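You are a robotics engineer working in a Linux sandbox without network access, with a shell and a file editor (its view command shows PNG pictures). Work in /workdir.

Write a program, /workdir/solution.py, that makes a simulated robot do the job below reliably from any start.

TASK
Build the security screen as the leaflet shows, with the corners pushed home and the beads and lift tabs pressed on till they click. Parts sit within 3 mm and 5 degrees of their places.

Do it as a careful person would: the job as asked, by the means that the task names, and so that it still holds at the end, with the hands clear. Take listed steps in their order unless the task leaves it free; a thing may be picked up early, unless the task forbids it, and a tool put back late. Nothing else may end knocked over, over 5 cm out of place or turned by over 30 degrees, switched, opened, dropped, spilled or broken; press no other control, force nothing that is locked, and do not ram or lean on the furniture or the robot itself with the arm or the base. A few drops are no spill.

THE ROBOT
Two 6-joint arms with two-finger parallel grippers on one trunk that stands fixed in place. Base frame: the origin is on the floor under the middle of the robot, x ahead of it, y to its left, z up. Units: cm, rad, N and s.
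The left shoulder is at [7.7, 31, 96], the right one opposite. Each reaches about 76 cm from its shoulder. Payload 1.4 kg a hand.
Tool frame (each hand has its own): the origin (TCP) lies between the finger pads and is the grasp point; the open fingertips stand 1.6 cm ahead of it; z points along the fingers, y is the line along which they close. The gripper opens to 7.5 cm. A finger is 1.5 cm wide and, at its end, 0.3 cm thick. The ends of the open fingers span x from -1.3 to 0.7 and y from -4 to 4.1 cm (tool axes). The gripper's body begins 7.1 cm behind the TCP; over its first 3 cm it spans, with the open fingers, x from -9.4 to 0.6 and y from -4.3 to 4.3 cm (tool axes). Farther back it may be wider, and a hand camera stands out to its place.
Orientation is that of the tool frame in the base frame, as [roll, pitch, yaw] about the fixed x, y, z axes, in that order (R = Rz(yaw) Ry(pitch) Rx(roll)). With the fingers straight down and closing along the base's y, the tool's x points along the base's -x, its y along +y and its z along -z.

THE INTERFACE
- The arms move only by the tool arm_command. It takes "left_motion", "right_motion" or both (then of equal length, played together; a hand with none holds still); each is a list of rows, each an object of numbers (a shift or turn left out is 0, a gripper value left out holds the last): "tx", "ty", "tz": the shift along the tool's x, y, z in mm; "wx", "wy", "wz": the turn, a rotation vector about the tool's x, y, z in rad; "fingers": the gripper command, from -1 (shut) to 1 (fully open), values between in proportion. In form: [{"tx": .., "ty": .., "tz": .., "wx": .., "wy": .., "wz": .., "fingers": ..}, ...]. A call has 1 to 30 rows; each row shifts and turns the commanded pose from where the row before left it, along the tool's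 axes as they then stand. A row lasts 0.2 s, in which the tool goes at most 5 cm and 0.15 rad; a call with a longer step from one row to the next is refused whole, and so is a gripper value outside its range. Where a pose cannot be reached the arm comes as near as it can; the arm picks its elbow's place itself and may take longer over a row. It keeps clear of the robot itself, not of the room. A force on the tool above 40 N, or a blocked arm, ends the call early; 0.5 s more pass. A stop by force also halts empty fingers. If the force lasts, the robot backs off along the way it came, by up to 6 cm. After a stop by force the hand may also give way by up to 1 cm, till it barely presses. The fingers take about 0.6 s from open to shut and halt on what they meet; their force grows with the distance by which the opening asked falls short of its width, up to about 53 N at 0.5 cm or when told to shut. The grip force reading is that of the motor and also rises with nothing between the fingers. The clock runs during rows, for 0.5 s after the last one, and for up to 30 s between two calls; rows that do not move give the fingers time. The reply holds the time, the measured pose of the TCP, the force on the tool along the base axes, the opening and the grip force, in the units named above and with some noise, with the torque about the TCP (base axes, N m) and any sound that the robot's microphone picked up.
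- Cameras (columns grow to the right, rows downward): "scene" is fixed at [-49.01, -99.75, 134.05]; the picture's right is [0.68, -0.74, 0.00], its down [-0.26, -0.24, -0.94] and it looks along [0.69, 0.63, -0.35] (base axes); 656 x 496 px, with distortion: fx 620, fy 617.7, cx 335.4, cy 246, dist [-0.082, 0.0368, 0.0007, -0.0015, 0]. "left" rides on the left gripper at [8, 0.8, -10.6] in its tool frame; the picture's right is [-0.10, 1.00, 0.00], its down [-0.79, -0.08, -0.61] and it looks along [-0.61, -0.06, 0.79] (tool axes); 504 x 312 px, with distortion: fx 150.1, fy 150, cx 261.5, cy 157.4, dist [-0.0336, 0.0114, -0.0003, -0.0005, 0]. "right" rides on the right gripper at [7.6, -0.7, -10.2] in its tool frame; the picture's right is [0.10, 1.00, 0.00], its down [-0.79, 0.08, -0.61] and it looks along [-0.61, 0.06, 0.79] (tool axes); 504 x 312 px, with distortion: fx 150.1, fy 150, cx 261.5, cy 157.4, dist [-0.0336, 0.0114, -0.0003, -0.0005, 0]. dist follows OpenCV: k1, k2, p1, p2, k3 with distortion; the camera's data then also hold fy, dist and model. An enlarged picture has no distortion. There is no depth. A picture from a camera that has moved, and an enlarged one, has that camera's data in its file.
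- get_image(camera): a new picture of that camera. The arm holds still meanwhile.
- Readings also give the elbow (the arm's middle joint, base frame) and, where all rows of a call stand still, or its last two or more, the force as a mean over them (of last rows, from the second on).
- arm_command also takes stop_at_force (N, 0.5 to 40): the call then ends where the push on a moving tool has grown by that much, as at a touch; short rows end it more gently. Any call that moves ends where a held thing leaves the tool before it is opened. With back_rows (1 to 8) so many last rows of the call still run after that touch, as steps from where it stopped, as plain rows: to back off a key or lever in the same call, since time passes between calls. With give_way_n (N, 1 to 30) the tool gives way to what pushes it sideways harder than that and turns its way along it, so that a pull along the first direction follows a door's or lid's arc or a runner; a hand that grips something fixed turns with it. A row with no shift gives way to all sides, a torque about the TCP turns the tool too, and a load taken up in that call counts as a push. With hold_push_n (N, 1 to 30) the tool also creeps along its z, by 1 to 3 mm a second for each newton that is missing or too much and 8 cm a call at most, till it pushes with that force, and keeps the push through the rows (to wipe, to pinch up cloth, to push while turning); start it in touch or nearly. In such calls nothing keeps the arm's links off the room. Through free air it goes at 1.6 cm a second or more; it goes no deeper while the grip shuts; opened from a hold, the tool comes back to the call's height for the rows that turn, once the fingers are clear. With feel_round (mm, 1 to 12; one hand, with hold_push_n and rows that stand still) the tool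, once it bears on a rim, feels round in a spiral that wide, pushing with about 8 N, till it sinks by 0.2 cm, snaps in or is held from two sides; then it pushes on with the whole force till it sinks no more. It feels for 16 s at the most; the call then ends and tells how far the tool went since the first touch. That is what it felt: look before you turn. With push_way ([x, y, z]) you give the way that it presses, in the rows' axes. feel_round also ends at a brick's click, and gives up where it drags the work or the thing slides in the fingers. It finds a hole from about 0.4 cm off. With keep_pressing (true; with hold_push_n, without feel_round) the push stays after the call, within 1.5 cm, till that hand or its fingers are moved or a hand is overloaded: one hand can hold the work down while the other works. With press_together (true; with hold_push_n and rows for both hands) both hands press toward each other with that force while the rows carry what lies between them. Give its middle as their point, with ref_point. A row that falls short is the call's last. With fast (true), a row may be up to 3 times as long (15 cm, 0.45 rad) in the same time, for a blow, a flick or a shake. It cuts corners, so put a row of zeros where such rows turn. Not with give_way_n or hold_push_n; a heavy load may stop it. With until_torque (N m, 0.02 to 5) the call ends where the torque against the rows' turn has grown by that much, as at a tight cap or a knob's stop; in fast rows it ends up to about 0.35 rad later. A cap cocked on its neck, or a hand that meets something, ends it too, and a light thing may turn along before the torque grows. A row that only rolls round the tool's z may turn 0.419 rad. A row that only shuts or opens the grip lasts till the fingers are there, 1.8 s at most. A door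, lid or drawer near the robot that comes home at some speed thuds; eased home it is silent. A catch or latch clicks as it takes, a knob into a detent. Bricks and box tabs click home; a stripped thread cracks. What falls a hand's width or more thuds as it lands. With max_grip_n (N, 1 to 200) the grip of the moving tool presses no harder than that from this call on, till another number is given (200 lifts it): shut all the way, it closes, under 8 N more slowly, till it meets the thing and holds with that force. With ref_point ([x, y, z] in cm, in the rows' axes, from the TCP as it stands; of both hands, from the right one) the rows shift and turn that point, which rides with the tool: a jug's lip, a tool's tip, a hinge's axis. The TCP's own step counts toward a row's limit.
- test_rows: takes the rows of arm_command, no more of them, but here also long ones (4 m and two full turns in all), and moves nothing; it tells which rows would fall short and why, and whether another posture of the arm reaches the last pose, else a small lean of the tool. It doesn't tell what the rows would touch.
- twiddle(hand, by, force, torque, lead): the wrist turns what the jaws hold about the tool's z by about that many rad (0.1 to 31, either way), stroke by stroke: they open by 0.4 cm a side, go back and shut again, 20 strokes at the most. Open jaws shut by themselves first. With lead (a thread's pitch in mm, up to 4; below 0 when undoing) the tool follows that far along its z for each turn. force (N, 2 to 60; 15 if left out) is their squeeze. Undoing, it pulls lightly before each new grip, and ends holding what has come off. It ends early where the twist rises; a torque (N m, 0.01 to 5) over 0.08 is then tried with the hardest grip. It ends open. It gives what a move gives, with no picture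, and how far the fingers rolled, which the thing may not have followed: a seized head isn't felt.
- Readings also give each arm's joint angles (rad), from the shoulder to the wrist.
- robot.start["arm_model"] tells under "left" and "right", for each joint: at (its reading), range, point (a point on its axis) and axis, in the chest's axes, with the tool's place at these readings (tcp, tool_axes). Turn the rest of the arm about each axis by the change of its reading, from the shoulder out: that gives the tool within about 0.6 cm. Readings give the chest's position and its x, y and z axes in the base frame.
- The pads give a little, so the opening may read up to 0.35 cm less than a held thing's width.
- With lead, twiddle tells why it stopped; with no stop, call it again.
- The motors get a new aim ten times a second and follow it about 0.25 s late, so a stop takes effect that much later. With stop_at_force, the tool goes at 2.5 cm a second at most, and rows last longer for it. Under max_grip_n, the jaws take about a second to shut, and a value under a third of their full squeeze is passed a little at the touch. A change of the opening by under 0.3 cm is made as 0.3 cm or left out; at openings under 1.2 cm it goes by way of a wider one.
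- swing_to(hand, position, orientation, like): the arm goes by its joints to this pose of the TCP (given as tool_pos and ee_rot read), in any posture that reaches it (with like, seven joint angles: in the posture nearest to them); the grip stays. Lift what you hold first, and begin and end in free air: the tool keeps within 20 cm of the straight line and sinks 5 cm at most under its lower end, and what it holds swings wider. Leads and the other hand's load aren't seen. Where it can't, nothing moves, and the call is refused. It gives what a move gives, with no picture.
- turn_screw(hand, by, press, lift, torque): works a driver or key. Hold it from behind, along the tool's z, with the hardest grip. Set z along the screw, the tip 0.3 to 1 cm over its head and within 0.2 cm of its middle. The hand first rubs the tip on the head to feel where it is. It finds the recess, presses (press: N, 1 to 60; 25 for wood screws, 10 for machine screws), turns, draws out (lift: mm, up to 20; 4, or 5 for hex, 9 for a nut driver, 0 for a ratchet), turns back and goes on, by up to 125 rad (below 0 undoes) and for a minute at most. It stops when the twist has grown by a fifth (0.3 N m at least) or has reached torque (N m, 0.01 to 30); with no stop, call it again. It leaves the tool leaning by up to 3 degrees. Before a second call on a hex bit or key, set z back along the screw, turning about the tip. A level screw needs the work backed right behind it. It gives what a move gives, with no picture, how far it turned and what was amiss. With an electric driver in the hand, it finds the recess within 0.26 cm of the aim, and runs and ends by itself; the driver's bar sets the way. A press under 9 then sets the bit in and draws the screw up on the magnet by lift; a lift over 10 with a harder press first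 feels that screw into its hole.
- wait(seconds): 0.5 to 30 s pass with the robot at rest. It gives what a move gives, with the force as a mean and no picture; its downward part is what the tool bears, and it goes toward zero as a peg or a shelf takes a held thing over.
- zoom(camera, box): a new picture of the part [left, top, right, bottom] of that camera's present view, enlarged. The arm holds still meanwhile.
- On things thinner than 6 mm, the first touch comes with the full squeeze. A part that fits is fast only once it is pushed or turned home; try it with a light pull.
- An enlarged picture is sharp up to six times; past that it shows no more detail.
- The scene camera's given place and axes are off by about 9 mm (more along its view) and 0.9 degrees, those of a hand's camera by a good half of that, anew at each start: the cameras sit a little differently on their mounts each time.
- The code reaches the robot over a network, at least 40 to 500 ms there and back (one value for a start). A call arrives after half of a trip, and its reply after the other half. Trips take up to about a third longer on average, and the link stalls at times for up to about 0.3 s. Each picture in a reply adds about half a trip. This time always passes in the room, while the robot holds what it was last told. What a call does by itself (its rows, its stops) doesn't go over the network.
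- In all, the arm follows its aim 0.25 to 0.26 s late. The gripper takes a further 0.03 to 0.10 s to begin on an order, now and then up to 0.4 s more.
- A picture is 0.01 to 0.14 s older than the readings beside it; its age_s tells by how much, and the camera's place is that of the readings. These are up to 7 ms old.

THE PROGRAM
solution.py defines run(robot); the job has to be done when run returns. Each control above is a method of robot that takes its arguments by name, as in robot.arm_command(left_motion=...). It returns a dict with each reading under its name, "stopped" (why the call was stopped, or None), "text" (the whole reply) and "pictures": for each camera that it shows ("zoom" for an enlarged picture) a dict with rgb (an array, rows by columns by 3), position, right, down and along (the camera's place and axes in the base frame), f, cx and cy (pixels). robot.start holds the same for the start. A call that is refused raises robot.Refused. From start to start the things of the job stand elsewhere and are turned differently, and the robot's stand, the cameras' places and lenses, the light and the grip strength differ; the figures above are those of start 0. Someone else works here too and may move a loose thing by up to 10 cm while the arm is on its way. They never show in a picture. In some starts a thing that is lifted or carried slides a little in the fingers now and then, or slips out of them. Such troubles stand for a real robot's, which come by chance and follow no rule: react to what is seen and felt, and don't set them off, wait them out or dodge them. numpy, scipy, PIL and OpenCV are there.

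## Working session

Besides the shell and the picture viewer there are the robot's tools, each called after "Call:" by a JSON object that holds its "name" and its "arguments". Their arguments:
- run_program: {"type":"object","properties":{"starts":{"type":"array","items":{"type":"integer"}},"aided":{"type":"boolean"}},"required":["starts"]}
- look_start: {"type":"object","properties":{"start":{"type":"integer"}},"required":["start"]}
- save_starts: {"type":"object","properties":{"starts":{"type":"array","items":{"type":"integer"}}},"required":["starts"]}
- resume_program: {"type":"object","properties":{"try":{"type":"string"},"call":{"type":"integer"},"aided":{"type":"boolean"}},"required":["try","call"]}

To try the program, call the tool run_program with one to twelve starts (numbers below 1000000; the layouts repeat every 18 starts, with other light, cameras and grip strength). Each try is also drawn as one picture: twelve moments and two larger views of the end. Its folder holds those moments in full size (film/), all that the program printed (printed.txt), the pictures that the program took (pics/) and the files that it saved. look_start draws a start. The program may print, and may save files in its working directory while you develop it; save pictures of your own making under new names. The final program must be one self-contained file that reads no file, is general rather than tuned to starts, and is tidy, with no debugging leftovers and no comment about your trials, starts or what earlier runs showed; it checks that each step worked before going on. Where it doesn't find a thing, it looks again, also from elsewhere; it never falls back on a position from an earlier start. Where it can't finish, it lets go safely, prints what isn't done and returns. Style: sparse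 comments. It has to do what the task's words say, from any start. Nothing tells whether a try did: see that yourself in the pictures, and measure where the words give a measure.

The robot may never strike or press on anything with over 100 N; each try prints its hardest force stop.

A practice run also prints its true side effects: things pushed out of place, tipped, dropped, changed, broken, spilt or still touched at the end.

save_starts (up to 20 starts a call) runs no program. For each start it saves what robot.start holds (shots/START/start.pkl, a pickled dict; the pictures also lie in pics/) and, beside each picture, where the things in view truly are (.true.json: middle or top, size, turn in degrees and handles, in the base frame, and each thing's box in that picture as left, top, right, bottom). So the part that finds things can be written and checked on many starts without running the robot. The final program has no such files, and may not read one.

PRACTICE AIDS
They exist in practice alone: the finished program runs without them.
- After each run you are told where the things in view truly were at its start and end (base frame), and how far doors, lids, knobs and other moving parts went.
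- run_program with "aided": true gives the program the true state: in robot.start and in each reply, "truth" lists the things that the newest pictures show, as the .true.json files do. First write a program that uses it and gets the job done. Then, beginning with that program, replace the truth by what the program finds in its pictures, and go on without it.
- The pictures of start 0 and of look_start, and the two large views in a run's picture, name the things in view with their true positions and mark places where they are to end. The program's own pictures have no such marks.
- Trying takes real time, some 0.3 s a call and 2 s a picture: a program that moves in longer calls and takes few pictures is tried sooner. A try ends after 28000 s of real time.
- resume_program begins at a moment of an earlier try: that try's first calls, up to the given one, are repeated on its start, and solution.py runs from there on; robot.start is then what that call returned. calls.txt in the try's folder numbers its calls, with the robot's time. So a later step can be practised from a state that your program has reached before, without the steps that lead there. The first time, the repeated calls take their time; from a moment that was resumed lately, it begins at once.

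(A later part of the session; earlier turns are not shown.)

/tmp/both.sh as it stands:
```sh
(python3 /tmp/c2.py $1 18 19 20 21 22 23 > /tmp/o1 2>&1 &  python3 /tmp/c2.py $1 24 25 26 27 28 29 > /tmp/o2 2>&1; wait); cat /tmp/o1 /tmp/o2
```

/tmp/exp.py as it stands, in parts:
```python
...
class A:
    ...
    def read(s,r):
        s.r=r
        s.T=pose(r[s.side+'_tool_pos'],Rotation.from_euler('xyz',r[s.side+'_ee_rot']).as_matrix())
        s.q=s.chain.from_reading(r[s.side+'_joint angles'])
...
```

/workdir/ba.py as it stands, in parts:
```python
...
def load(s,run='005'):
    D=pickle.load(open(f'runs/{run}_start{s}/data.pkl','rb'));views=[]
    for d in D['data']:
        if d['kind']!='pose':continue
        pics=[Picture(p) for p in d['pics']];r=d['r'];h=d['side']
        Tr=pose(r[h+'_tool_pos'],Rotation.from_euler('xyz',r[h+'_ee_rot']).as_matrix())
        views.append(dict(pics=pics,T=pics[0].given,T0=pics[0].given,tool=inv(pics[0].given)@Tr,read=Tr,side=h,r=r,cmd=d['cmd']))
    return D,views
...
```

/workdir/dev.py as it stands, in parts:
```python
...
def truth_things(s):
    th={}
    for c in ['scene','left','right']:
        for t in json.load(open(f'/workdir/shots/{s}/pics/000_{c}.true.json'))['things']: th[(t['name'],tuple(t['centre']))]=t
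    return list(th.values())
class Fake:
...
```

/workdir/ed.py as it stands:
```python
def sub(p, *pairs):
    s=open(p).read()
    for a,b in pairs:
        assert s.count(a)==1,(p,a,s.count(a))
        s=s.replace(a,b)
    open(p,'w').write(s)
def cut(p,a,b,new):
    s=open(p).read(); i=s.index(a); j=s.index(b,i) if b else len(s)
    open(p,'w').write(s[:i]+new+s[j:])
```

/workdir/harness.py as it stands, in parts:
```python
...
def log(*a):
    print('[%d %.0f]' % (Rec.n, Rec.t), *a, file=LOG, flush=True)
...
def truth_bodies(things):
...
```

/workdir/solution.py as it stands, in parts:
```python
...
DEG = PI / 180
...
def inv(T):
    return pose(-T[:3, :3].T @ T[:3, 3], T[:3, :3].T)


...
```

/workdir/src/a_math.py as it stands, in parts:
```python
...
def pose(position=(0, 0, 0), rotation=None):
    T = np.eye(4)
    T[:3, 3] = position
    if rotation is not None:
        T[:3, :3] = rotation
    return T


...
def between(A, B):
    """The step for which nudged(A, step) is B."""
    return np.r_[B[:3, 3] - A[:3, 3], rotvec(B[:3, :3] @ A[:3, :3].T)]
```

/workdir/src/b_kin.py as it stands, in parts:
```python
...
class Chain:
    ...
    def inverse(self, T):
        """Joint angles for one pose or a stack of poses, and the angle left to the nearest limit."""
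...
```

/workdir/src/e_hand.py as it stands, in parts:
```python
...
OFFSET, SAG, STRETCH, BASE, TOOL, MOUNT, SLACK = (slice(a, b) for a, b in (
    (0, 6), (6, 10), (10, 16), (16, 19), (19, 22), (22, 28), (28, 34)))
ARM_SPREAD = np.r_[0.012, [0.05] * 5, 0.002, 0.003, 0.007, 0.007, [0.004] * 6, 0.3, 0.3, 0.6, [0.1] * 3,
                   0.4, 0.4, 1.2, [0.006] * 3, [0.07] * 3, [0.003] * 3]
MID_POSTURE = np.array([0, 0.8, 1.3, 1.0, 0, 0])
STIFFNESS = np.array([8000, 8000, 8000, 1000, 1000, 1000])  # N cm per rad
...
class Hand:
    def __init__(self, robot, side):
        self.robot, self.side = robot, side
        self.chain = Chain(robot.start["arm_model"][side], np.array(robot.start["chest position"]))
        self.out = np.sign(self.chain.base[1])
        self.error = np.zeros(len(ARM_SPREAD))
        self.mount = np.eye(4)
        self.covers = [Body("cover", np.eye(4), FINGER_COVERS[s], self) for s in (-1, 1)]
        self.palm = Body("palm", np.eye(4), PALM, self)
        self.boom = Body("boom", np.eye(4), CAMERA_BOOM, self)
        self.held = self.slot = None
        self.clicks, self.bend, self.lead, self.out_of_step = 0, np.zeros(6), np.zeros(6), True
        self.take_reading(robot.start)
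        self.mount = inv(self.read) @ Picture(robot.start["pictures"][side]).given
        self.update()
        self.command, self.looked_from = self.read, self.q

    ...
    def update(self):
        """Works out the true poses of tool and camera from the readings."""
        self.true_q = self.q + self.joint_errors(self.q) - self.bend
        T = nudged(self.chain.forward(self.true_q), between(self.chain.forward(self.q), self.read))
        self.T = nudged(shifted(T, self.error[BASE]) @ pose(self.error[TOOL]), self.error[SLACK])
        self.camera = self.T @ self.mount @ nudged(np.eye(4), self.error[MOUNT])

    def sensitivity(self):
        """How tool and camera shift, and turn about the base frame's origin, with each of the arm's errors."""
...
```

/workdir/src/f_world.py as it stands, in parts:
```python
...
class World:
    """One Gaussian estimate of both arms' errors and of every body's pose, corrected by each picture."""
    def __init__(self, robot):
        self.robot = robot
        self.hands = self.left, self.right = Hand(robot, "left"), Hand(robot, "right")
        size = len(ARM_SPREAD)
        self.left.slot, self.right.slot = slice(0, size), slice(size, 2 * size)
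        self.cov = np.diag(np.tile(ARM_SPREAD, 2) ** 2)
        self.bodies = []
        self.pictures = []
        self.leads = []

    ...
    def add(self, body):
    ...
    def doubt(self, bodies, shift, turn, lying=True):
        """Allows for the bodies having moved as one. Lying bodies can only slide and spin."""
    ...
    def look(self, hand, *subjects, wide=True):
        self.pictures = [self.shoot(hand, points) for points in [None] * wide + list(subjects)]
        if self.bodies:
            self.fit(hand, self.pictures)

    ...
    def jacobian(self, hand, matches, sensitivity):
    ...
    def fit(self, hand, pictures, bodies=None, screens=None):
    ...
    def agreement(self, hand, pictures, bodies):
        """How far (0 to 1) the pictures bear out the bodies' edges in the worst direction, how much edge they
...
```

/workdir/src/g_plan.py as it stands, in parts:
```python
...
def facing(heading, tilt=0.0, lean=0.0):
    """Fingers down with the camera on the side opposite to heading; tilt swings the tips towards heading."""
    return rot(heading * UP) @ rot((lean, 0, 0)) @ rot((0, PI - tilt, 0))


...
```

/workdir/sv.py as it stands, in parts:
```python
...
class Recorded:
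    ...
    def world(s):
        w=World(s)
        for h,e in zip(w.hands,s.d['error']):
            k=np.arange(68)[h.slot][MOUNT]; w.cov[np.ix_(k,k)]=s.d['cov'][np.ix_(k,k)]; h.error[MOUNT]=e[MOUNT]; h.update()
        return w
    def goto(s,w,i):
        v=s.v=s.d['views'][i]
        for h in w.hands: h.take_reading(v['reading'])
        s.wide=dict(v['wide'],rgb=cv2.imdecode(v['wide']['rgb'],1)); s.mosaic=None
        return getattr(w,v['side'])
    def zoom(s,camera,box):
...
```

```bash
cd /workdir && cat > /tmp/d3.py <<'E'
exec(open('/workdir/sv.py').read())
for n in map(int,sys.argv[1:]):
    r=Recorded(n); w=r.world()
    for b in truth_bodies(truth_things(n%18)): w.doubt([w.add(b)],0.05,0.007)
    P=w.cov.copy(); ag=[]
    for k in range(2):
        if k: w.cov[:68,:68]+=0.05*P[:68,:68]
        for i in range(16):
            h=r.goto(w,i); w.look(h)
            if k:
                ag.append(w.agreement(h,w.pictures,w.bodies)[0])
                w.fit(h,[w.zoom(h,b) for b in ((0,0,252,156),(252,0,504,156))])
    print(n,np.array(ag))
    for h in w.hands: print('   off',h.error[OFFSET]/DEG,'base',h.error[BASE],'sag',h.error[SAG]/ARM_SPREAD[SAG],'str',h.error[STRETCH]/.004,'mount',h.error[MOUNT]*[1,1,1,57,57,57])
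    pickle.dump([h.error for h in w.hands],open('/tmp/id/true%d.pkl'%n,'wb'))
E
(python3 /tmp/d3.py 18 19 20 21 22 23 > /tmp/o1 2>&1 &  python3 /tmp/d3.py 24 25 26 27 28 29 > /tmp/o2 2>&1; wait); cat /tmp/o1 /tmp/o2
```

```text
18 [0.78 0.71 0.83 0.74 0.76 0.77 0.81 0.77 0.65 0.8  0.78 0.72 0.69 0.65 0.76 0.73]
   off [-0.23 -0.48 -0.11  1.51 -0.7   1.91] base [ 0.61 -0.17 -0.08] sag [0.41 0.02 0.71 0.56] str [-0.59  0.17 -0.19 -0.17 -0.56 -0.27] mount [ 0.04 -0.02  0.09  0.09  0.22  0.3 ]
   off [-0.55 -1.05 -0.49 -0.21 -0.95  1.68] base [-0.14 -0.13 -0.1 ] sag [0.65 0.4  0.17 0.59] str [ 0.11  0.1  -0.27 -0.06 -0.58 -0.33] mount [ 0.65  0.31 -0.16  0.54 -0.17 -0.02]
19 [0.77 0.77 0.79 0.79 0.77 0.76 0.78 0.78 0.63 0.8  0.77 0.72 0.72 0.69 0.8  0.67]
   off [ 0.1  -1.7  -0.29 -1.55  0.55  1.28] base [-0.65  0.03 -0.29] sag [0.83 0.3  0.55 0.28] str [ 0.4   0.22 -0.22 -0.01 -0.28 -0.99] mount [-0.39 -0.09 -0.21  0.43  0.11 -0.02]
   off [-0.11  0.29 -0.91  1.84  0.33 -3.92] base [ 0.47  0.23 -0.28] sag [-0.05 -0.27  0.93  0.78] str [-0.28  0.08 -0.64  0.03 -0.81 -0.9 ] mount [-0.06  0.29 -0.89  0.55  0.07 -0.1 ]
20 [0.72 0.79 0.79 0.78 0.79 0.81 0.74 0.76 0.69 0.67 0.75 0.78 0.8  0.79 0.8  0.73]
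   off [-0.66 -0.61 -0.24  2.03 -2.13 -1.12] base [ 0.78 -0.13 -0.24] sag [0.24 0.23 0.7  0.51] str [-0.68  0.1  -0.3   0.   -0.54 -0.57] mount [-0.91  0.04  0.49  0.27  0.36  0.14]
   off [-0.23 -0.66  1.61 -3.5  -1.54  1.36] base [-0.89 -0.45  0.08] sag [ 0.46 -0.65 -0.15 -0.13] str [ 0.23  0.23 -0.1   0.03  0.16  0.11] mount [ 0.25  0.05 -0.66  0.44  0.08 -0.12]
21 [0.8  0.76 0.78 0.79 0.82 0.79 0.78 0.79 0.7  0.76 0.68 0.74 0.77 0.72 0.75 0.77]
   off [ 0.1  -0.75 -0.83 -0.63  0.3   1.62] base [-0.46 -0.09 -0.35] sag [0.33 0.35 0.66 0.75] str [-0.39  0.05 -0.03 -0.23 -0.77 -0.43] mount [-0.16 -0.01  0.27  0.53  0.16  0.33]
   off [-0.36  0.61 -0.55  6.29 -1.95  0.67] base [ 2.25 -0.63 -0.36] sag [ 0.16 -0.04  1.68  1.25] str [-0.67  0.15 -0.82 -0.14 -1.26 -0.2 ] mount [ 0.04 -0.17  0.91 -0.26 -0.14 -0.03]
22 [0.8  0.8  0.78 0.76 0.78 0.78 0.8  0.76 0.71 0.8  0.8  0.68 0.77 0.73 0.78 0.71]
   off [ 0.3  -1.36 -0.08 -0.35  0.76  1.06] base [-0.39 -0.1  -0.55] sag [ 0.66 -0.45  0.38  0.27] str [-0.31  0.39 -0.73  0.14 -0.25 -0.62] mount [ 0.18 -0.35  0.62  0.19  0.15  0.05]
   off [ 0.17 -1.16  0.73  1.1   1.12 -3.64] base [ 0.79  0.33 -0.21] sag [ 0.6  -0.11  0.68  0.82] str [-0.61  0.28 -0.42  0.05 -0.8  -0.17] mount [-0.26  0.11  0.26  0.11  0.12  0.51]
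23 [0.79 0.78 0.84 0.81 0.81 0.8  0.8  0.78 0.69 0.8  0.7  0.76 0.8  0.7  0.83 0.76]
   off [ 0.23 -0.99 -0.07  2.79  0.63  1.29] base [ 1.14  0.02 -0.37] sag [0.47 0.28 0.64 0.84] str [-0.92  0.09 -0.82  0.09 -0.89 -0.1 ] mount [0.02 0.24 0.31 0.37 0.19 0.17]
   off [ 0.38  0.75 -0.61  5.43  1.59 -1.17] base [ 2.04  0.25 -0.19] sag [0.06 0.28 1.56 0.99] str [-1.18  0.03 -0.47 -0.21 -1.04 -0.18] mount [-0.29 -0.13  0.38  0.25 -0.65 -0.  ]
24 [0.75 0.62 0.61 0.73 0.72 0.75 0.8  0.77 0.73 0.73 0.84 0.64 0.79 0.76 0.77 0.78]
   off [-0.51 -1.34 -0.03 -2.4  -2.46  1.42] base [-0.91 -0.51 -0.22] sag [0.41 0.27 0.53 0.8 ] str [-0.04  0.13 -0.14 -0.27 -0.8  -0.61] mount [-0.07 -0.32  0.52  0.12  0.25  0.11]
   off [ 0.2  -1.61  0.04  0.64  0.57 -3.97] base [ 0.16  0.28 -0.62] sag [ 0.67 -0.32  0.53  0.25] str [-0.67  0.42 -0.83  0.03 -0.26 -0.49] mount [-0.72 -0.27 -0.23 -0.18 -0.8  -0.32]
25 [0.75 0.77 0.8  0.76 0.8  0.77 0.79 0.76 0.72 0.76 0.82 0.72 0.72 0.75 0.78 0.79]
   off [ 0.09 -1.43 -0.47  0.65  0.49 -0.31] base [ 0.22  0.03 -0.44] sag [0.63 0.51 0.74 0.94] str [ 0.16  0.12 -0.14 -0.02 -0.97 -0.13] mount [ 0.34  0.31  0.03 -0.   -0.08 -0.17]
   off [-0.63 -1.16 -0.2   0.5  -1.55  0.07] base [ 0.23 -0.08 -0.3 ] sag [0.53 0.24 0.43 0.75] str [ 0.01  0.15 -0.61  0.13 -0.73 -0.17] mount [-0.42  0.08  0.79  0.5  -0.05  0.04]
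26 [0.81 0.8  0.8  0.76 0.82 0.77 0.8  0.77 0.65 0.8  0.82 0.74 0.8  0.7  0.74 0.74]
   off [ 0.06 -1.26 -0.    0.17  0.2  -4.23] base [ 0.02  0.25 -0.55] sag [ 0.43 -0.06  0.72  0.99] str [ 0.51  0.32 -0.42 -0.12 -1.01 -0.45] mount [-0.01  0.51 -0.64  0.32 -0.2  -0.03]
   off [ 1.19 -0.12 -1.07  3.18  4.07 -0.63] base [ 1.    0.48 -0.33] sag [0.33 0.39 1.38 0.48] str [-1.31  0.1  -0.63 -0.16 -0.45 -0.72] mount [ 0.61 -0.02  0.2   0.55 -0.02  0.03]
27 [0.78 0.79 0.8  0.8  0.74 0.75 0.76 0.77 0.7  0.68 0.78 0.65 0.78 0.78 0.81 0.74]
   off [-0.26 -0.75 -0.42  3.89 -0.66 -1.88] base [ 1.34  0.01 -0.59] sag [0.35 0.21 0.82 0.7 ] str [-0.72  0.13 -1.35  0.25 -0.74 -0.04] mount [ 0.43 -0.46  0.29  0.57  0.29 -0.14]
   off [-0.3  -0.36 -0.    1.91 -1.33 -2.48] base [ 0.9  -0.14 -0.14] sag [ 0.32 -0.01  1.09  0.33] str [-0.18  0.16 -0.36 -0.11 -0.33 -0.8 ] mount [ 0.07 -0.38  0.73  0.03 -0.58 -0.48]
28 [0.77 0.8  0.78 0.82 0.81 0.81 0.82 0.77 0.66 0.71 0.72 0.65 0.76 0.63 0.75 0.65]
   off [-0.18 -1.44 -1.17  0.19 -0.91  0.62] base [-0.28 -0.25 -0.85] sag [ 0.55  0.33 -0.04  0.54] str [ 0.65  0.16 -0.85  0.21 -0.54 -0.74] mount [-0.49 -0.05  0.25  0.2   0.16 -0.22]
   off [ 0.27 -0.74  1.    3.16  0.65  2.31] base [ 1.6  -0.15 -0.18] sag [ 0.41 -0.5   1.57  1.06] str [-0.74  0.42 -0.54 -0.22 -1.06 -0.69] mount [ 0.2  -0.07  0.12  0.56 -0.01  0.41]
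29 [0.75 0.73 0.75 0.74 0.78 0.79 0.79 0.76 0.64 0.63 0.71 0.7  0.73 0.69 0.76 0.73]
   off [ 0.35 -0.41 -0.47  1.56  0.64  0.28] base [ 0.59 -0.12 -0.08] sag [0.3  0.38 0.52 0.39] str [-0.66  0.03 -0.36 -0.01 -0.4   0.  ] mount [-0.24  0.09 -0.18  0.27 -0.19 -0.17]
   off [-0.04 -1.27 -0.47 -1.83  0.17 -0.24] base [-0.91  0.03 -0.27] sag [ 0.85  0.13 -0.02  0.43] str [-0.02  0.28 -0.   -0.17 -0.48  0.12] mount [ 0.17  0.56  0.44 -0.3   0.03  0.38]
```

```bash
cd /workdir && cat > /tmp/d4.py <<'E'
exec(open('/workdir/sv.py').read())
out={}
for n in map(int,sys.argv[1:]):
    ARM_SPREAD[SLACK]=[0.4]*3+[0.012]*3
    r=Recorded(n); w=r.world()
    for h,e in zip(w.hands,pickle.load(open('/tmp/id/true%d.pkl'%n,'rb'))):
        e[MOUNT]=h.error[MOUNT]; h.error=e; h.update()
    w.cov*=0
    for b in truth_bodies(truth_things(n%18)): w.doubt([w.add(b)],0.03,0.005)
    for k in range(2):
        rows=[]
        for i in range(16):
            h=r.goto(w,i); h.looked_from=h.q+9; w.look(h)
            w.fit(h,[w.zoom(h,b) for b in ((0,0,252,156),(252,0,504,156),(0,100,252,256),(252,100,504,256))])
            rows.append((h.side,h.q,h.read,h.T,w.cov[h.slot,h.slot][SLACK,SLACK]))
    pickle.dump(rows,open('/tmp/id/poses%d.pkl'%n,'wb'))
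    if n in (21,23,26):
        for s,q,R,T,C in rows[8:]: d=between(R,T); print(n,s,q/DEG,'d',d[:3],'rot base',d[3:]/DEG,'tool',R[:3,:3].T@d[3:]/DEG,'+-',np.sqrt(np.diag(C))[:3])
E
(python3 /tmp/d4.py 18 19 20 21 22 23 > /tmp/o1 2>&1 &  python3 /tmp/d4.py 24 25 26 27 28 29 > /tmp/o2 2>&1; wait); cat /tmp/o1 /tmp/o2; cat kinfit.py; ls *.pkl old 2>/dev/null
```

```text
21 right [  0.     2.18 106.63  70.19  -0.91   0.69] d [-0.1  -0.12  0.2 ] rot base [ 2.21  5.87 -1.36] tool [-2.13  5.87  1.49] +- [0.4 0.4 0.4]
21 right [-26.81  21.6   81.7   70.3    0.93  23.38] d [ 0.5   1.11 -0.29] rot base [ 5.46  5.16 -0.92] tool [0.58 7.47 1.09] +- [0.4 0.4 0.4]
21 right [-10.2   25.61  72.48  50.99   8.32  15.53] d [ 0.05  0.06 -1.76] rot base [ 4.24  6.75 -0.18] tool [-0.35  7.94  0.6 ] +- [0.4 0.4 0.4]
21 right [-0.29 26.87 72.88 64.8  -1.19 -0.29] d [-0.46 -0.24 -0.6 ] rot base [ 2.14  6.6  -0.89] tool [-1.82  6.58  1.55] +- [0.4 0.4 0.4]
21 right [  0.8   26.81  74.43  77.52  -6.52 -85.08] d [-0.29 -0.47 -0.44] rot base [ 2.29  6.57 -1.42] tool [-6.5 -1.8  2.2] +- [0.4 0.4 0.4]
21 right [23.89 24.98 73.28 53.29  4.99 10.49] d [-0.25 -1.4  -1.2 ] rot base [-1.13  6.5  -0.28] tool [-0.08  6.59  0.45] +- [0.4 0.4 0.4]
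21 right [ 35.29  30.42  68.93  74.03  -2.63 -16.27] d [ 0.2  -2.09 -0.1 ] rot base [-2.47  5.86 -1.07] tool [-2.92  5.55  1.5 ] +- [0.4 0.4 0.4]
21 right [29.79 14.9  92.88 75.11 -1.71 11.97] d [ 0.15 -1.44  0.38] rot base [-1.8   5.84 -1.03] tool [-0.13  6.09  1.15] +- [0.04 0.03 0.04]
23 right [ -0.52   2.52 105.6   70.42  -0.62   0.4 ] d [-0.05  0.04  0.14] rot base [-1.9   5.67  1.33] tool [ 1.94  5.66 -1.32] +- [0.4 0.4 0.4]
23 right [-26.59  21.31  81.82  70.07   1.27  24.29] d [-0.03  1.19 -0.21] rot base [1.47 6.21 1.16] tool [ 3.75  5.09 -1.46] +- [0.4 0.4 0.4]
23 right [-10.31  24.69  72.88  50.82   8.32  16.27] d [-0.15  0.57 -1.34] rot base [-0.54  6.64  0.66] tool [ 2.8   5.6  -2.37] +- [0.4 0.4 0.4]
23 right [-0.17 26.41 72.88 64.11 -0.91  0.29] d [-0.01  0.   -0.77] rot base [-1.93  6.59  1.01] tool [ 1.61  6.59 -1.43] +- [0.4 0.4 0.4]
23 right [  0.92  26.41  74.2   77.18  -6.41 -84.4 ] d [-0.16 -0.01 -0.32] rot base [-1.69  5.53  1.34] tool [-5.5   2.1  -0.77] +- [0.4 0.4 0.4]
23 right [24.12 24.69 73.28 52.88  5.11 11.17] d [ 0.07 -0.94 -1.19] rot base [-4.83  5.16  0.56] tool [ 2.96  6.05 -2.2 ] +- [0.4 0.4 0.4]
23 right [ 35.58  30.19  68.81  74.03  -2.23 -15.53] d [ 0.63 -1.47 -0.22] rot base [-5.16  3.67  1.17] tool [ 0.21  6.33 -1.18] +- [0.4 0.4 0.4]
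23 right [29.79 14.38 92.82 74.48 -1.48 12.38] d [ 0.48 -1.03  0.17] rot base [-4.42  4.02  1.79] tool [ 3.07  5.19 -1.58] +- [0.03 0.03 0.03]
26 right [ -0.17   4.18 107.2   71.28  -0.68   0.17] d [ 0.02 -0.33  0.22] rot base [-4.01  2.43  1.91] tool [ 4.11  2.42 -1.69] +- [0.4 0.4 0.4]
26 right [-26.7   22.8   83.19  71.39   1.5   24.12] d [-0.17  0.53  0.05] rot base [-1.87  4.25  1.97] tool [ 4.36  1.22 -2.21] +- [0.4 0.4 0.4]
26 right [-10.49  26.7   74.83  51.22   8.6   15.81] d [-0.25  0.48 -0.34] rot base [-2.95  4.21  0.08] tool [ 4.    2.3  -2.27] +- [0.4 0.4 0.4]
26 right [ 0.   28.19 73.91 66.29 -0.22  0.4 ] d [-0.25  0.11 -0.1 ] rot base [-4.16  3.06  0.82] tool [ 3.93  3.04 -1.62] +- [0.4 0.4 0.4]
26 right [  0.92  27.9   76.2   77.98  -6.12 -84.63] d [ 0.07 -0.14  0.25] rot base [-4.1   2.43  1.81] tool [-2.26  4.36 -1.39] +- [0.4 0.4 0.4]
26 right [23.89 26.18 74.48 54.72  5.22 10.77] d [-0.08 -0.37 -0.41] rot base [-5.09  1.3   0.07] tool [ 4.24  2.32 -2.07] +- [0.4 0.4 0.4]
26 right [ 35.52  31.8   69.9   75.57  -2.11 -15.7 ] d [ 0.49 -0.67  0.09] rot base [-5.35 -0.19  1.49] tool [ 3.41  4.09 -1.59] +- [0.4 0.4 0.4]
26 right [29.68 15.58 94.02 76.09 -1.2  12.2 ] d [ 0.46 -0.59  0.09] rot base [-5.06 -0.01  2.32] tool [ 5.04  1.5  -1.81] +- [0.04 0.03 0.04]
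from dev import *
def grav(ch,q):
    P,A,T=ch.frames(q)
    ms=[(1,1.47,(P[1]+P[2])/2),(2,0.98,(P[2]+P[3])/2),(3,0.47,(P[3]+P[4])/2),(4,0.40,P[4]+T[:3,2]*3),(5,0.7,P[4]+T[:3,2]*8)]
    return np.array([sum(np.cross(c-P[j],[0,0,-9.81*m])@A[j] for k,m,c in ms if k>=j)/100 for j in range(6)])
if __name__=='__main__':
 for s in (0,1,4):
  B,V=pickle.load(open(f'/tmp/ba{s}.pkl','rb'));st=pickle.load(open(f'shots/{s}/start.pkl','rb'))
  for h in ('left','right'):
    ch=Chain(st['arm_model'][h],np.array(st['chest position']))
    vs=[v for v in V if v['side']==h and v['q']>0.6]
    rows={k:[] for k in ('mount','off','grav','sign','base','gain','tau')};Y=[];W=[]
    for v in vs:
        q=ch.inverse(v['read'])[0];J=ch.jacobian(q);R=v['read'][:3,:3]
        Y.append(between(v['read'],v['T']@v['tool']));W.append(1/np.hypot(v['sd'],[.03]*3+[.001]*3))
        M=np.zeros((6,6));M[:3,:3]=R;M[3:,3:]=R
        g=grav(ch,q)
        Bm=np.eye(6);Bm[:3,3:]=np.cross(np.eye(3),v['read'][:3,3]-ch.base).T
        dq=ch.inverse(v['cmd'])[0]-q
        for k,x in dict(mount=M,off=J[:,:5],grav=(J*g)[:,1:5],sign=(J*np.tanh(g/0.1))[:,3:5],base=Bm[:,:5],gain=J*(q-[0,.8,1.3,1,0,0]),tau=J*np.tanh(dq/.002)).items(): rows[k].append(x)
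    Y=np.array(Y);W=np.array(W)
    print(s,h,len(vs),'toolsd',np.std([between(vs[0]['tool'],v['tool']) for v in vs],0)*[1,1,1,57,57,57])
    for use in (['mount'],['mount','off'],['mount','off','grav'],['mount','off','base'],['mount','off','gain'],['mount','off','grav','sign'],['mount','off','grav','sign','tau'],['mount','off','grav','sign','base','gain']):
        A=np.concatenate([np.array(rows[k]) for k in use],2)
        x=np.linalg.lstsq((A*W[...,None]).reshape(-1,A.shape[2]),(Y*W).ravel(),rcond=None)[0]
        e=Y-A@x;print('   ',np.sqrt((e**2*W**2).sum(0)/(W**2).sum(0))*[1,1,1,57,57,57],'+'.join(use[1:]),x*np.r_[1,1,1,[57.3]*(len(x)-3)] if use[-1]=='sign' else '')
sv_err.pkl

old:
src1
src2
```

```bash
cd /workdir && ls /tmp/ba*.pkl; cat > /tmp/d5.py <<'E'
exec(open('/workdir/sv.py').read())
arms=[]
def design(h,q,R):
    h.q,h.read=q,R; h.error[:]=0; h.update(); S=h.sensitivity()[0]
    S[:3]+=np.cross(S[3:].T,R[:3,3]).T
    return S[:,:22]
def fitarm(h,views,W):
    # linearise about the arm's own best fit
    x=np.zeros(22)
    for it in range(3):
        A,Y=[],[]
        for q,R,T in views:
            h.q,h.read=q,R; h.error[:]=0; h.error[:22]=x; h.update(); S=h.sensitivity()[0]; S[:3]+=np.cross(S[3:].T,h.T[:3,3]).T
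            A.append(S[:,:22]); Y.append(between(h.T,T)+S[:,:22]@x)
        A,Y=np.vstack(A),np.concatenate(Y); sd=ARM_SPREAD[:22].copy(); sd[BASE]=2
        x=np.linalg.solve(A.T@(A*W[:,None]**2)+np.diag(sd**-2),A.T@(Y*W**2))
    return A,Y,W
for n in range(18,30):
    rows=pickle.load(open('/tmp/id/poses%d.pkl'%n,'rb')); w=World(Fake(n%18))
    for h in w.hands: arms.append(fitarm(h,[r[1:4] for r in rows if r[0]==h.side],np.tile([1/.1]*3+[1/.004]*3,8)))
for s in (0,1,4):
    try: B,V=pickle.load(open(f'/tmp/ba{s}.pkl','rb'))
    except Exception as e: print(e); continue
    w=World(Fake(s))
    for h in w.hands:
        vs=[v for v in V if v['side']==h.side and v['q']>0.6]
        arms.append(fitarm(h,[(h.chain.inverse(v['read'])[0],v['read'],v['T']@v['tool']) for v in vs],np.concatenate([1/np.hypot(v['sd'],[.08]*3+[.003]*3) for v in vs])))
ch=h.chain
for ref in [(25,96),(30,96),(35,96),(40,96),(30,86),(35,86),(40,86),(35,76),(45,76),(30,106)]:
    qr=ch.inverse(pose((ref[0],ch.base[1],ref[1]),facing(0)))[0]
    L=np.eye(22); L[BASE,OFFSET]=-ch.jacobian(qr)[:3]
    sd=ARM_SPREAD[:22].copy(); mu=np.zeros(22)
    for it in range(60):
        X,Vv,ll,res=[],[],0,[]
        for A,Y,W in arms:
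            Bm=A@L*W[:,None]; y=Y*W-Bm@mu; C=np.linalg.inv(Bm.T@Bm+np.diag(sd**-2)); x=C@Bm.T@y
            ll+=-0.5*(y@y-y@Bm@x)+0.5*np.linalg.slogdet(C)[1]-np.log(sd).sum(); X.append(x+mu); Vv.append(np.diag(C)); res.append(((y-Bm@x)/W).reshape(-1,6))
        X=np.array(X); mu=X.mean(0); mu[OFFSET]=0; sd=np.sqrt(((X-mu)**2).mean(0)+np.mean(Vv,0))
    print(ref,qr,'ll %.0f'%ll,'res',np.vstack(res).std(0)*[1,1,1,57,57,57])
    if ref[0]==35: print('   mu',mu/ARM_SPREAD[:22],'\n   sd',sd/ARM_SPREAD[:22])
E
python3 /tmp/d5.py
```

```text
/tmp/ba0.pkl
/tmp/ba1.pkl
/tmp/ba4.pkl
(25, 96) [ 0.   -0.14  2.04  1.25  0.    0.  ] ll -2339 res [0.07 0.1  0.09 0.35 0.28 0.17]
(30, 96) [0.   0.05 1.86 1.24 0.   0.  ] ll -2336 res [0.07 0.1  0.09 0.35 0.28 0.17]
(35, 96) [0.   0.24 1.64 1.27 0.   0.  ] ll -2333 res [0.07 0.1  0.09 0.35 0.28 0.17]
   mu [ 0.    0.    0.    0.    0.    0.    0.04 -0.03  1.28  2.27 -0.65  1.11 -0.11  0.33 -0.84 -0.17 -0.03 -0.17 -0.09  0.51  0.3  -0.47] 
   sd [0.52 0.04 0.17 0.86 0.48 0.71 0.03 0.06 0.2  0.66 0.48 0.76 0.2  0.62 2.6  0.1  0.17 0.4  0.2  2.46 0.93 3.55]
(40, 96) [0.   0.44 1.37 1.34 0.   0.  ] ll -2331 res [0.07 0.1  0.09 0.35 0.28 0.17]
(30, 86) [0.   0.16 2.15 0.83 0.   0.  ] ll -2335 res [0.07 0.1  0.09 0.35 0.28 0.17]
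(35, 86) [0.   0.33 1.92 0.88 0.   0.  ] ll -2332 res [0.07 0.1  0.09 0.35 0.28 0.17]
   mu [ 0.    0.    0.    0.    0.    0.    0.04  0.02  1.21  2.32 -0.67  1.21 -0.05  0.16 -0.9  -0.17 -0.02 -0.17 -0.07  0.45  0.3  -0.51] 
   sd [0.53 0.04 0.11 0.86 0.48 0.71 0.03 0.09 0.15 0.67 0.5  0.85 0.21 0.47 2.7  0.1  0.1  0.41 0.16 2.45 0.92 3.53]
(40, 86) [0.   0.51 1.67 0.96 0.   0.  ] ll -2330 res [0.07 0.1  0.09 0.35 0.28 0.17]
(35, 76) [0.   0.56 2.06 0.52 0.   0.  ] ll -2332 res [0.07 0.1  0.09 0.35 0.28 0.17]
   mu [ 0.    0.    0.    0.    0.    0.    0.04  0.06  1.17  2.35 -0.68  1.28  0.    0.07 -0.92 -0.17  0.01 -0.17 -0.04  0.43  0.3  -0.5 ] 
   sd [0.53 0.03 0.07 0.86 0.48 0.71 0.03 0.08 0.14 0.68 0.53 0.83 0.24 0.44 2.74 0.1  0.08 0.42 0.15 2.45 0.93 3.53]
(45, 76) [0.   0.86 1.51 0.78 0.   0.  ] ll -2329 res [0.07 0.1  0.09 0.35 0.28 0.17]
(30, 106) [0.   0.09 1.41 1.64 0.   0.  ] ll -2340 res [0.07 0.1  0.09 0.35 0.28 0.17]
```

```bash
cd /workdir && cat > /tmp/p.py <<'E'
exec(open('ed.py').read())
cut('src/e_hand.py',"ARM_SPREAD =","MID_POSTURE","""ARM_SPREAD = np.r_[0.007, 0.005, 0.007, 0.05, 0.03, 0.04, 0.0003, 0.0006, 0.0025, 0.005, [0.004] * 4, 0.01, 0.002,
                   [0.15] * 3, 0.25, 0.12, 0.35, 0.4, 0.4, 1.2, [0.006] * 3, [0.07] * 3, [0.0035] * 3]
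""")
sub('src/e_hand.py',("""        self.error = np.zeros(len(ARM_SPREAD))
""","""        self.error = np.zeros(len(ARM_SPREAD))
        self.error[SAG] = 0, 0, 0.0085, 0.015
"""))
sub('src/f_world.py',("""        self.cov = np.diag(np.tile(ARM_SPREAD, 2) ** 2)
""","""        # In the middle posture the joints' offsets turn the tool, but don't shift it.
        spread = np.diag(ARM_SPREAD)
        spread[BASE, OFFSET] = -self.left.chain.jacobian(MID_POSTURE)[:3] * ARM_SPREAD[OFFSET]
        self.cov = np.kron(np.eye(2), spread @ spread.T)
"""))
E
python3 /tmp/p.py; bash /tmp/both.sh
```

```text
18 missing ['short rail'] done None pics 32 t 10 err 0.2 [] [(40.0, -3.2, -89), (83.3, -10.3, 11)]
   view 12 tab [33.6   2.14] WRONG n 16 score 0.84 fill 0.99 merit 80.3 rival 61.4 
19 missing [] done 14 pics 38 t 14 err 0.2 [] [(40.2, 7.0, 90), (86.4, 14.3, -9)]
20 missing [] done 9 pics 34 t 12 err 0.1 [] [(35.2, 2.1, -90), (75.5, -3.9, 1)]
21 missing [] done 12 pics 40 t 13 err 0.2 [] [(35.1, 5.9, -90), (80.2, 0.2, 6)]
22 missing ['black bead'] done None pics 31 t 9 err 0.6 [('mesh', np.float64(1.4)), ('short bead', np.float64(1.5)), ('top rail', np.float64(1.8))] [(35.4, 1.3, 89), (81.9, -5.7, 6)]
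23 missing [] done 12 pics 38 t 12 err 0.4 [] [(35.3, 13.1, 90), (80.5, 15.2, 7)]
24 missing ['black bead'] done None pics 32 t 10 err 0.2 [] [(35.1, -7.9, 90), (81.1, -13.3, -5)]
25 missing [] done 13 pics 35 t 11 err 0.3 [] [(40.1, 2.2, -90), (83.7, -7.2, 9)]
26 missing ['brown bead'] done None pics 37 t 12 err 0.3 [] [(40.1, -7.8, -90), (84.2, 2.5, -8)]
   view 8 tab [34.48 12.47] FALSE n 16 score 0.60 fill 0.98 merit 197.8 rival 59.9 
27 missing ['short rail', 'short bead'] done None pics 44 t 13 err 0.4 [('stand', np.float64(1.4)), ('mesh', np.float64(1.8)), ('black bead', np.float64(1.4)), ('tab', np.float64(1.1)), ('tab', np.float64(2.0))] [(35.5, 12.0, 90), (81.2, 6.5, 0)]
28 missing [] done 13 pics 39 t 13 err 0.2 [] [(40.2, -3.0, 90), (84.4, -0.8, 3)]
29 missing ['black bead'] done None pics 37 t 12 err 0.1 [] [(40.2, 1.4, 90), (87.0, 0.6, -1)]
```

```bash
cd /workdir && (python3 /tmp/c2.py -v 22 27 > /tmp/o1 2>&1 &  python3 /tmp/c2.py -v 18 24 26 29 > /tmp/o2 2>&1; wait); cat /tmp/o1; grep -E "missing|bead|short rail" /tmp/o2
```

```text
   view 8 brown bead [ 43.12 -27.57] ok n 1 score 0.77 fill 1.00 merit 236.5 rival 0.0 
   view 8 fence [37.26  1.14] ? n 1 score 0.80 fill 1.00 merit 97.5 rival 0.0 
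   view 8 tab [ 30.32 -35.55] ok n 14 score 0.81 fill 1.00 merit 152.3 rival 70.2 
   view 8 tab [46.97 -7.27] ok n 14 score 0.79 fill 1.00 merit 201.3 rival 64.7 
   view 9 stand [ 46.54 -37.44] ok n 2 score 0.71 fill 1.00 merit 249.8 rival -5.7 
   view 9 short bead [ 59.48 -20.41] ok n 3 score 0.80 fill 1.00 merit 118.0 rival 73.8 
   view 10 leaflet [84.62 -7.22] ? n 1 score 0.78 fill 1.00 merit 44.4 rival 0.0 
   view 13 top rail [43.99 14.18] ok n 2 score 0.62 fill 1.00 merit 159.9 rival -3.5 studs -0.00
   view 13 studded rail [58.78  5.85] ok n 2 score 0.67 fill 1.00 merit 91.4 rival 12.4 studs 1.00
   view 15 short rail [34.36 13.55] ok n 6 score 0.73 fill 1.00 merit 468.4 rival 92.0 
   view 15 short bead [ 34.03 -13.28] ok n 3 score 0.82 fill 1.00 merit 150.3 rival 105.4 
   view 0 corner [29.08 29.5 ] ok n 1 score 0.75 fill 1.00 merit 142.9 rival 0.0 
   view 0 corner [49.94 53.79] ok n 1 score 0.66 fill 1.00 merit 295.6 rival 0.0 
   view 1 corner [40.98 41.43] ok n 1 score 0.75 fill 1.00 merit 681.0 rival 0.0 
   view 1 corner [64.74 38.6 ] ok n 1 score 0.70 fill 1.00 merit 239.2 rival 0.0 
   view 2 short rail [65.81 26.4 ] ok n 6 score 0.73 fill 1.00 merit 362.1 rival 195.0 
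22 missing ['black bead'] done None pics 31 t 9 err 0.6 [('mesh', np.float64(1.4)), ('short bead', np.float64(1.5)), ('top rail', np.float64(1.8))] [(35.4, 1.3, 89), (81.9, -5.7, 6)]
   view 8 stand [19.51 -7.45] FALSE n 1 score 0.29 fill 0.30 merit -8.2 rival 0.0 
   view 8 stand [ 51.67 -32.59] ok n 4 score 0.76 fill 1.00 merit 99.3 rival 7.4 
   view 8 black bead [44.59  0.06] FALSE n 3 score 0.32 fill 0.83 merit 65.7 rival 59.3 
   view 8 black bead [ 49.96 -24.59] ok n 1 score 0.78 fill 1.00 merit 203.7 rival 0.0 
   view 8 tab [27.69 -4.26] ok n 16 score 0.75 fill 1.00 merit 147.3 rival 33.3 
   view 8 tab [34.48 12.47] FALSE n 16 score 0.60 fill 0.98 merit 197.8 rival 59.9 
   view 10 stand [ 61.94 -53.99] FALSE n 4 score 0.28 fill 1.00 merit 6.4 rival -12.3 
   view 11 brown bead [ 49.13 -17.62] ok n 1 score 0.68 fill 1.00 merit 110.2 rival 0.0 
   view 11 stand [ 56.76 -54.  ] FALSE n 2 score 0.26 fill 1.00 merit 29.1 rival -179.1 
   view 11 black bead [43.82 -1.26] FALSE n 3 score 0.41 fill 0.82 merit 10.0 rival -0.0 
   view 11 short bead [ 54.4  -14.54] ok n 3 score 0.29 fill 0.77 merit 9.7 rival 8.4 
   view 13 leaflet [82.19  5.45] ? n 1 score 0.64 fill 0.99 merit 40.9 rival 0.0 
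   view 13 top rail [61.93  3.93] ok n 2 score 0.74 fill 1.00 merit 414.8 rival 33.7 studs 0.00
   view 13 short bead [ 52.78 -14.  ] ok n 3 score 0.47 fill 0.90 merit 99.3 rival 96.4 
   view 14 short bead [44.65  1.36] ok n 3 score 0.78 fill 0.99 merit 177.0 rival 119.0 
   view 14 short bead [ 52.75 -14.08] ok n 3 score 0.37 fill 0.89 merit 83.2 rival 61.0 
   view 15 corner [19.61 -8.73] FALSE n 1 score 0.20 fill 0.87 merit -16.4 rival 0.0 
   view 15 short bead [ 51.66 -15.27] ok n 3 score 0.38 fill 0.83 merit 36.7 rival 30.2 
   view 0 short rail [38.31 56.69] ok n 6 score 0.50 fill 0.99 merit 239.9 rival 104.6 
   view 0 corner [30.28 55.3 ] ok n 1 score 0.66 fill 0.98 merit 531.2 rival 0.0 
   view 0 corner [35.33 34.85] ok n 1 score 0.71 fill 0.99 merit 969.4 rival 0.0 
   view 0 fence [35.78 12.03] ? n 1 score 0.81 fill 1.00 merit 358.3 rival 0.0 
   view 1 short rail [48.78 51.88] ok n 6 score 0.76 fill 1.00 merit 191.7 rival 79.1 
   view 1 corner [49.84 29.64] FALSE n 1 score 0.19 fill 0.65 merit -21.9 rival 0.0 
   view 1 corner [52.79 38.77] ok n 1 score 0.70 fill 1.00 merit 636.7 rival 0.0 
   view 1 corner [66.85 35.37] ok n 1 score 0.76 fill 1.00 merit 246.1 rival 0.0 
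   view 3 top rail [46.84 21.53] NAME n 2 score 0.10 fill 0.91 merit 69.2 rival -17.1 studs 0.02
   view 4 studded rail [47.51 22.87] ok n 2 score 0.83 fill 1.00 merit 201.5 rival 32.8 studs 0.42
   view 6 short bead [ 53.53 -13.87] ok n 3 score 0.46 fill 0.95 merit 78.1 rival 65.1 
27 missing ['short rail', 'short bead'] done None pics 44 t 13 err 0.4 [('stand', np.float64(1.4)), ('mesh', np.float64(1.8)), ('black bead', np.float64(1.4)), ('tab', np.float64(1.1)), ('tab', np.float64(2.0))] [(35.5, 12.0, 90), (81.2, 6.5, 0)]
   view 8 brown bead [ 38.67 -36.14] ok n 2 score 0.85 fill 1.00 merit 100.0 rival 10.2 
   view 10 black bead [ 56.41 -50.63] ok n 1 score 0.69 fill 0.97 merit 131.3 rival 0.0 
   view 12 short bead [ 46.21 -20.38] ok n 3 score 0.78 fill 1.00 merit 136.2 rival 53.1 
   view 13 short bead [62.16 -2.18] ok n 3 score 0.79 fill 0.99 merit 367.9 rival 255.3 
   view 2 short rail [55.06 44.14] ok n 6 score 0.79 fill 1.00 merit 323.0 rival 96.6 
18 missing ['short rail'] done None pics 32 t 10 err 0.2 [] [(40.0, -3.2, -89), (83.3, -10.3, 11)]
   view 8 brown bead [ 53.04 -35.22] ok n 1 score 0.85 fill 1.00 merit 202.0 rival 0.0 
   view 12 short bead [ 30.48 -28.19] ok n 3 score 0.82 fill 0.99 merit 121.3 rival 66.1 
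   view 12 short bead [ 47.86 -28.59] ok n 3 score 0.82 fill 1.00 merit 258.4 rival 106.6 
   view 1 short rail [63.09 33.64] ok n 6 score 0.65 fill 1.00 merit 632.1 rival 156.1 
   view 3 short rail [58.98 17.55] ok n 6 score 0.79 fill 1.00 merit 493.6 rival 92.7 
24 missing ['black bead'] done None pics 32 t 10 err 0.2 [] [(35.1, -7.9, 90), (81.1, -13.3, -5)]
   view 11 black bead [ 58.45 -39.45] ok n 4 score 0.72 fill 0.97 merit 181.0 rival 145.9 
   view 12 short bead [ 38.68 -26.26] ok n 3 score 0.82 fill 1.00 merit 105.0 rival 68.5 
   view 12 black bead [ 57.98 -39.31] ok n 1 score 0.76 fill 0.98 merit 344.6 rival 0.0 
   view 12 short bead [ 56.37 -33.27] ok n 3 score 0.63 fill 0.99 merit 105.4 rival 67.0 
   view 1 short rail [42.62 39.09] ok n 6 score 0.79 fill 1.00 merit 200.1 rival 72.9 
   view 3 short rail [63.07 16.15] ok n 6 score 0.75 fill 1.00 merit 515.7 rival 125.2 
26 missing ['brown bead'] done None pics 37 t 12 err 0.3 [] [(40.1, -7.8, -90), (84.2, 2.5, -8)]
   view 8 brown bead [ 50.74 -26.83] ok n 2 score 0.58 fill 0.96 merit 195.3 rival 4.7 
   view 9 short bead [ 48.41 -48.99] ok n 3 score 0.73 fill 0.99 merit 115.2 rival 59.2 
   view 12 short bead [ 44.14 -18.29] ok n 3 score 0.81 fill 1.00 merit 129.7 rival 56.5 
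   view 0 short rail [59.67 33.88] ok n 6 score 0.65 fill 1.00 merit 294.5 rival 110.7 
   view 2 short rail [64.03 47.7 ] ok n 6 score 0.74 fill 1.00 merit 303.8 rival 99.8 
29 missing ['black bead'] done None pics 37 t 12 err 0.1 [] [(40.2, 1.4, 90), (87.0, 0.6, -1)]
```

```bash
cd /workdir && cat /tmp/c3.py; time bash /tmp/both.sh -a | grep -v missing
```

```text
import pickle,glob,numpy as np
rows=[r for f in glob.glob('/tmp/id/rows*') for r in pickle.load(open(f,'rb'))]
print('studs',np.sort([r[2] for r in rows if r[2] is not None and max(t[3] for t in r[3])>0.55]).round(2))
for key in ('tab','rail','bead','corner','stand'):
  for p,q in ((1,0),(1,1),(1,2),(1,3),(0,1)):
    m=[];none=0
    for n,i,s,T in rows:
        T=[t for t in T]
        best=max(T,key=lambda t:t[2])
        if key not in (best[0] or 'rail') or best[3]<0.5 or best[4]<0.8: continue
        f=lambda t:max(t[5],0.1)**p/t[6]**q
        g=[f(t) for t in T if t[1] in('ok','NAME')]; b=[f(t) for t in T if t[1] not in('ok','NAME')]
        if not g: none+=1
        elif b: m.append(np.log(max(g)/max(b)))
    if m: print(key,p,q,len(m),'no good',none,np.percentile(m,[0,2,5,10,25,50,75]).round(2))
   view 6 tab [ 49.73 -14.02] WRONG n 16 score 0.69 fill 1.00 merit 151.7 rival 150.8 
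   view 12 tab [33.6   2.14] WRONG n 16 score 0.84 fill 0.99 merit 80.3 rival 61.4 
   view 0 tab [33.89  1.56] WRONG n 16 score 0.79 fill 1.00 merit 246.1 rival 236.7 
   view 8 tab [34.59  5.39] WRONG n 16 score 0.54 fill 0.97 merit 49.1 rival 31.4 
   view 10 short bead [ 60.15 -41.8 ] FALSE n 3 score 0.63 fill 0.96 merit 197.7 rival 195.8 
   view 6 short rail [64.12 16.55] WRONG n 6 score 0.63 fill 1.00 merit 271.2 rival 269.5 
   view 8 tab [34.48 12.47] FALSE n 16 score 0.60 fill 0.98 merit 197.8 rival 59.9 
   view 14 tab [ 32.44 -16.52] WRONG n 14 score 0.77 fill 1.00 merit 257.2 rival 212.1 
real	4m27.729s
user	8m27.688s
sys	0m6.375s
```

```bash
cd /workdir && sed -i 's/for p,q in .*/for p,q,u in ((1,2,0),(1,2,1),(1,2,0.5),(1,3,0),(1,3,1),(1,4,1)):/; s/\*\*p\/t\[6\]\*\*q/**p\/t[6]**q*t[3]**u/; s/print(key,p,q,/print(key,p,q,u,/' /tmp/c3.py; python3 /tmp/c3.py
```

```text
studs [-0.02 -0.01 -0.01 -0.01 -0.01 -0.01 -0.   -0.   -0.   -0.   -0.   -0.
 -0.   -0.   -0.   -0.   -0.   -0.   -0.   -0.   -0.   -0.   -0.   -0.
 -0.    0.    0.    0.    0.    0.    0.    0.    0.    0.    0.    0.
  0.01  0.01  0.01  0.01  0.01  0.01  0.01  0.01  0.02  0.02  0.02  0.02
  0.03  0.03  0.04  0.35  0.42  0.42  0.43  0.46  0.48  0.51  0.51  0.53
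  0.54  0.54  0.55  0.57  0.59  0.59  0.65  0.65  0.68  0.68  0.68  0.69
  0.7   0.7   0.7   0.7   0.7   0.72  0.75  0.78  0.78  0.83  0.84  0.9
  0.91  0.96  0.98  0.99  0.99  1.  ]
tab 1 2 0 157 no good 3 [-0.53  0.04  0.22  0.41  0.7   1.03  1.4 ]
tab 1 2 1 157 no good 3 [-0.84  0.02  0.18  0.46  0.85  1.28  1.69]
tab 1 2 0.5 157 no good 3 [-0.69  0.03  0.22  0.4   0.79  1.16  1.53]
tab 1 3 0 157 no good 3 [-0.61  0.06  0.26  0.48  0.9   1.3   1.76]
tab 1 3 1 157 no good 3 [-0.92  0.04  0.25  0.52  1.04  1.57  2.  ]
tab 1 4 1 157 no good 3 [-1.    0.06  0.28  0.62  1.23  1.83  2.33]
rail 1 2 0 192 no good 0 [-0.01  0.36  0.54  0.74  1.03  1.46  2.2 ]
rail 1 2 1 192 no good 0 [0.19 0.53 0.83 1.07 1.51 2.01 2.71]
rail 1 2 0.5 192 no good 0 [0.09 0.45 0.73 0.92 1.3  1.77 2.51]
rail 1 3 0 192 no good 0 [-0.18  0.44  0.73  0.94  1.31  1.77  2.62]
rail 1 3 1 192 no good 0 [0.02 0.66 1.01 1.27 1.81 2.37 3.28]
rail 1 4 1 192 no good 0 [-0.15  0.72  1.19  1.42  2.04  2.68  3.6 ]
bead 1 2 0 127 no good 0 [-0.01  0.08  0.19  0.31  0.43  0.58  0.87]
bead 1 2 1 127 no good 0 [-0.02  0.16  0.33  0.46  0.65  1.01  1.51]
bead 1 2 0.5 127 no good 0 [-0.01  0.12  0.26  0.4   0.55  0.79  1.18]
bead 1 3 0 127 no good 0 [-0.01  0.1   0.21  0.37  0.53  0.72  1.09]
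bead 1 3 1 127 no good 0 [-0.02  0.18  0.37  0.56  0.78  1.15  1.71]
bead 1 4 1 127 no good 0 [-0.02  0.21  0.39  0.62  0.92  1.32  1.92]
corner 1 2 0 19 no good 0 [2.74 2.76 2.79 2.9  3.92 5.74 6.19]
corner 1 2 1 19 no good 0 [3.29 3.33 3.39 3.83 5.02 7.16 7.57]
corner 1 2 0.5 19 no good 0 [3.04 3.09 3.15 3.3  4.47 6.4  6.93]
corner 1 3 0 19 no good 0 [3.32 3.34 3.37 3.52 4.38 6.3  6.71]
corner 1 3 1 19 no good 0 [3.87 3.93 4.01 4.42 5.47 7.51 8.09]
corner 1 4 1 19 no good 0 [4.45 4.52 4.63 5.   5.97 7.95 8.56]
stand 1 2 0 5 no good 0 [1.52 1.61 1.74 1.95 2.59 5.58 6.11]
stand 1 2 1 5 no good 0 [1.77 1.83 1.94 2.11 2.63 7.12 7.2 ]
stand 1 2 0.5 5 no good 0 [1.64 1.72 1.84 2.03 2.61 6.35 6.65]
stand 1 3 0 5 no good 0 [1.95 2.05 2.2  2.45 3.2  6.04 6.75]
stand 1 3 1 5 no good 0 [2.2  2.28 2.41 2.61 3.23 7.58 7.85]
stand 1 4 1 5 no good 0 [2.63 2.73 2.87 3.11 3.84 8.04 8.49]
```

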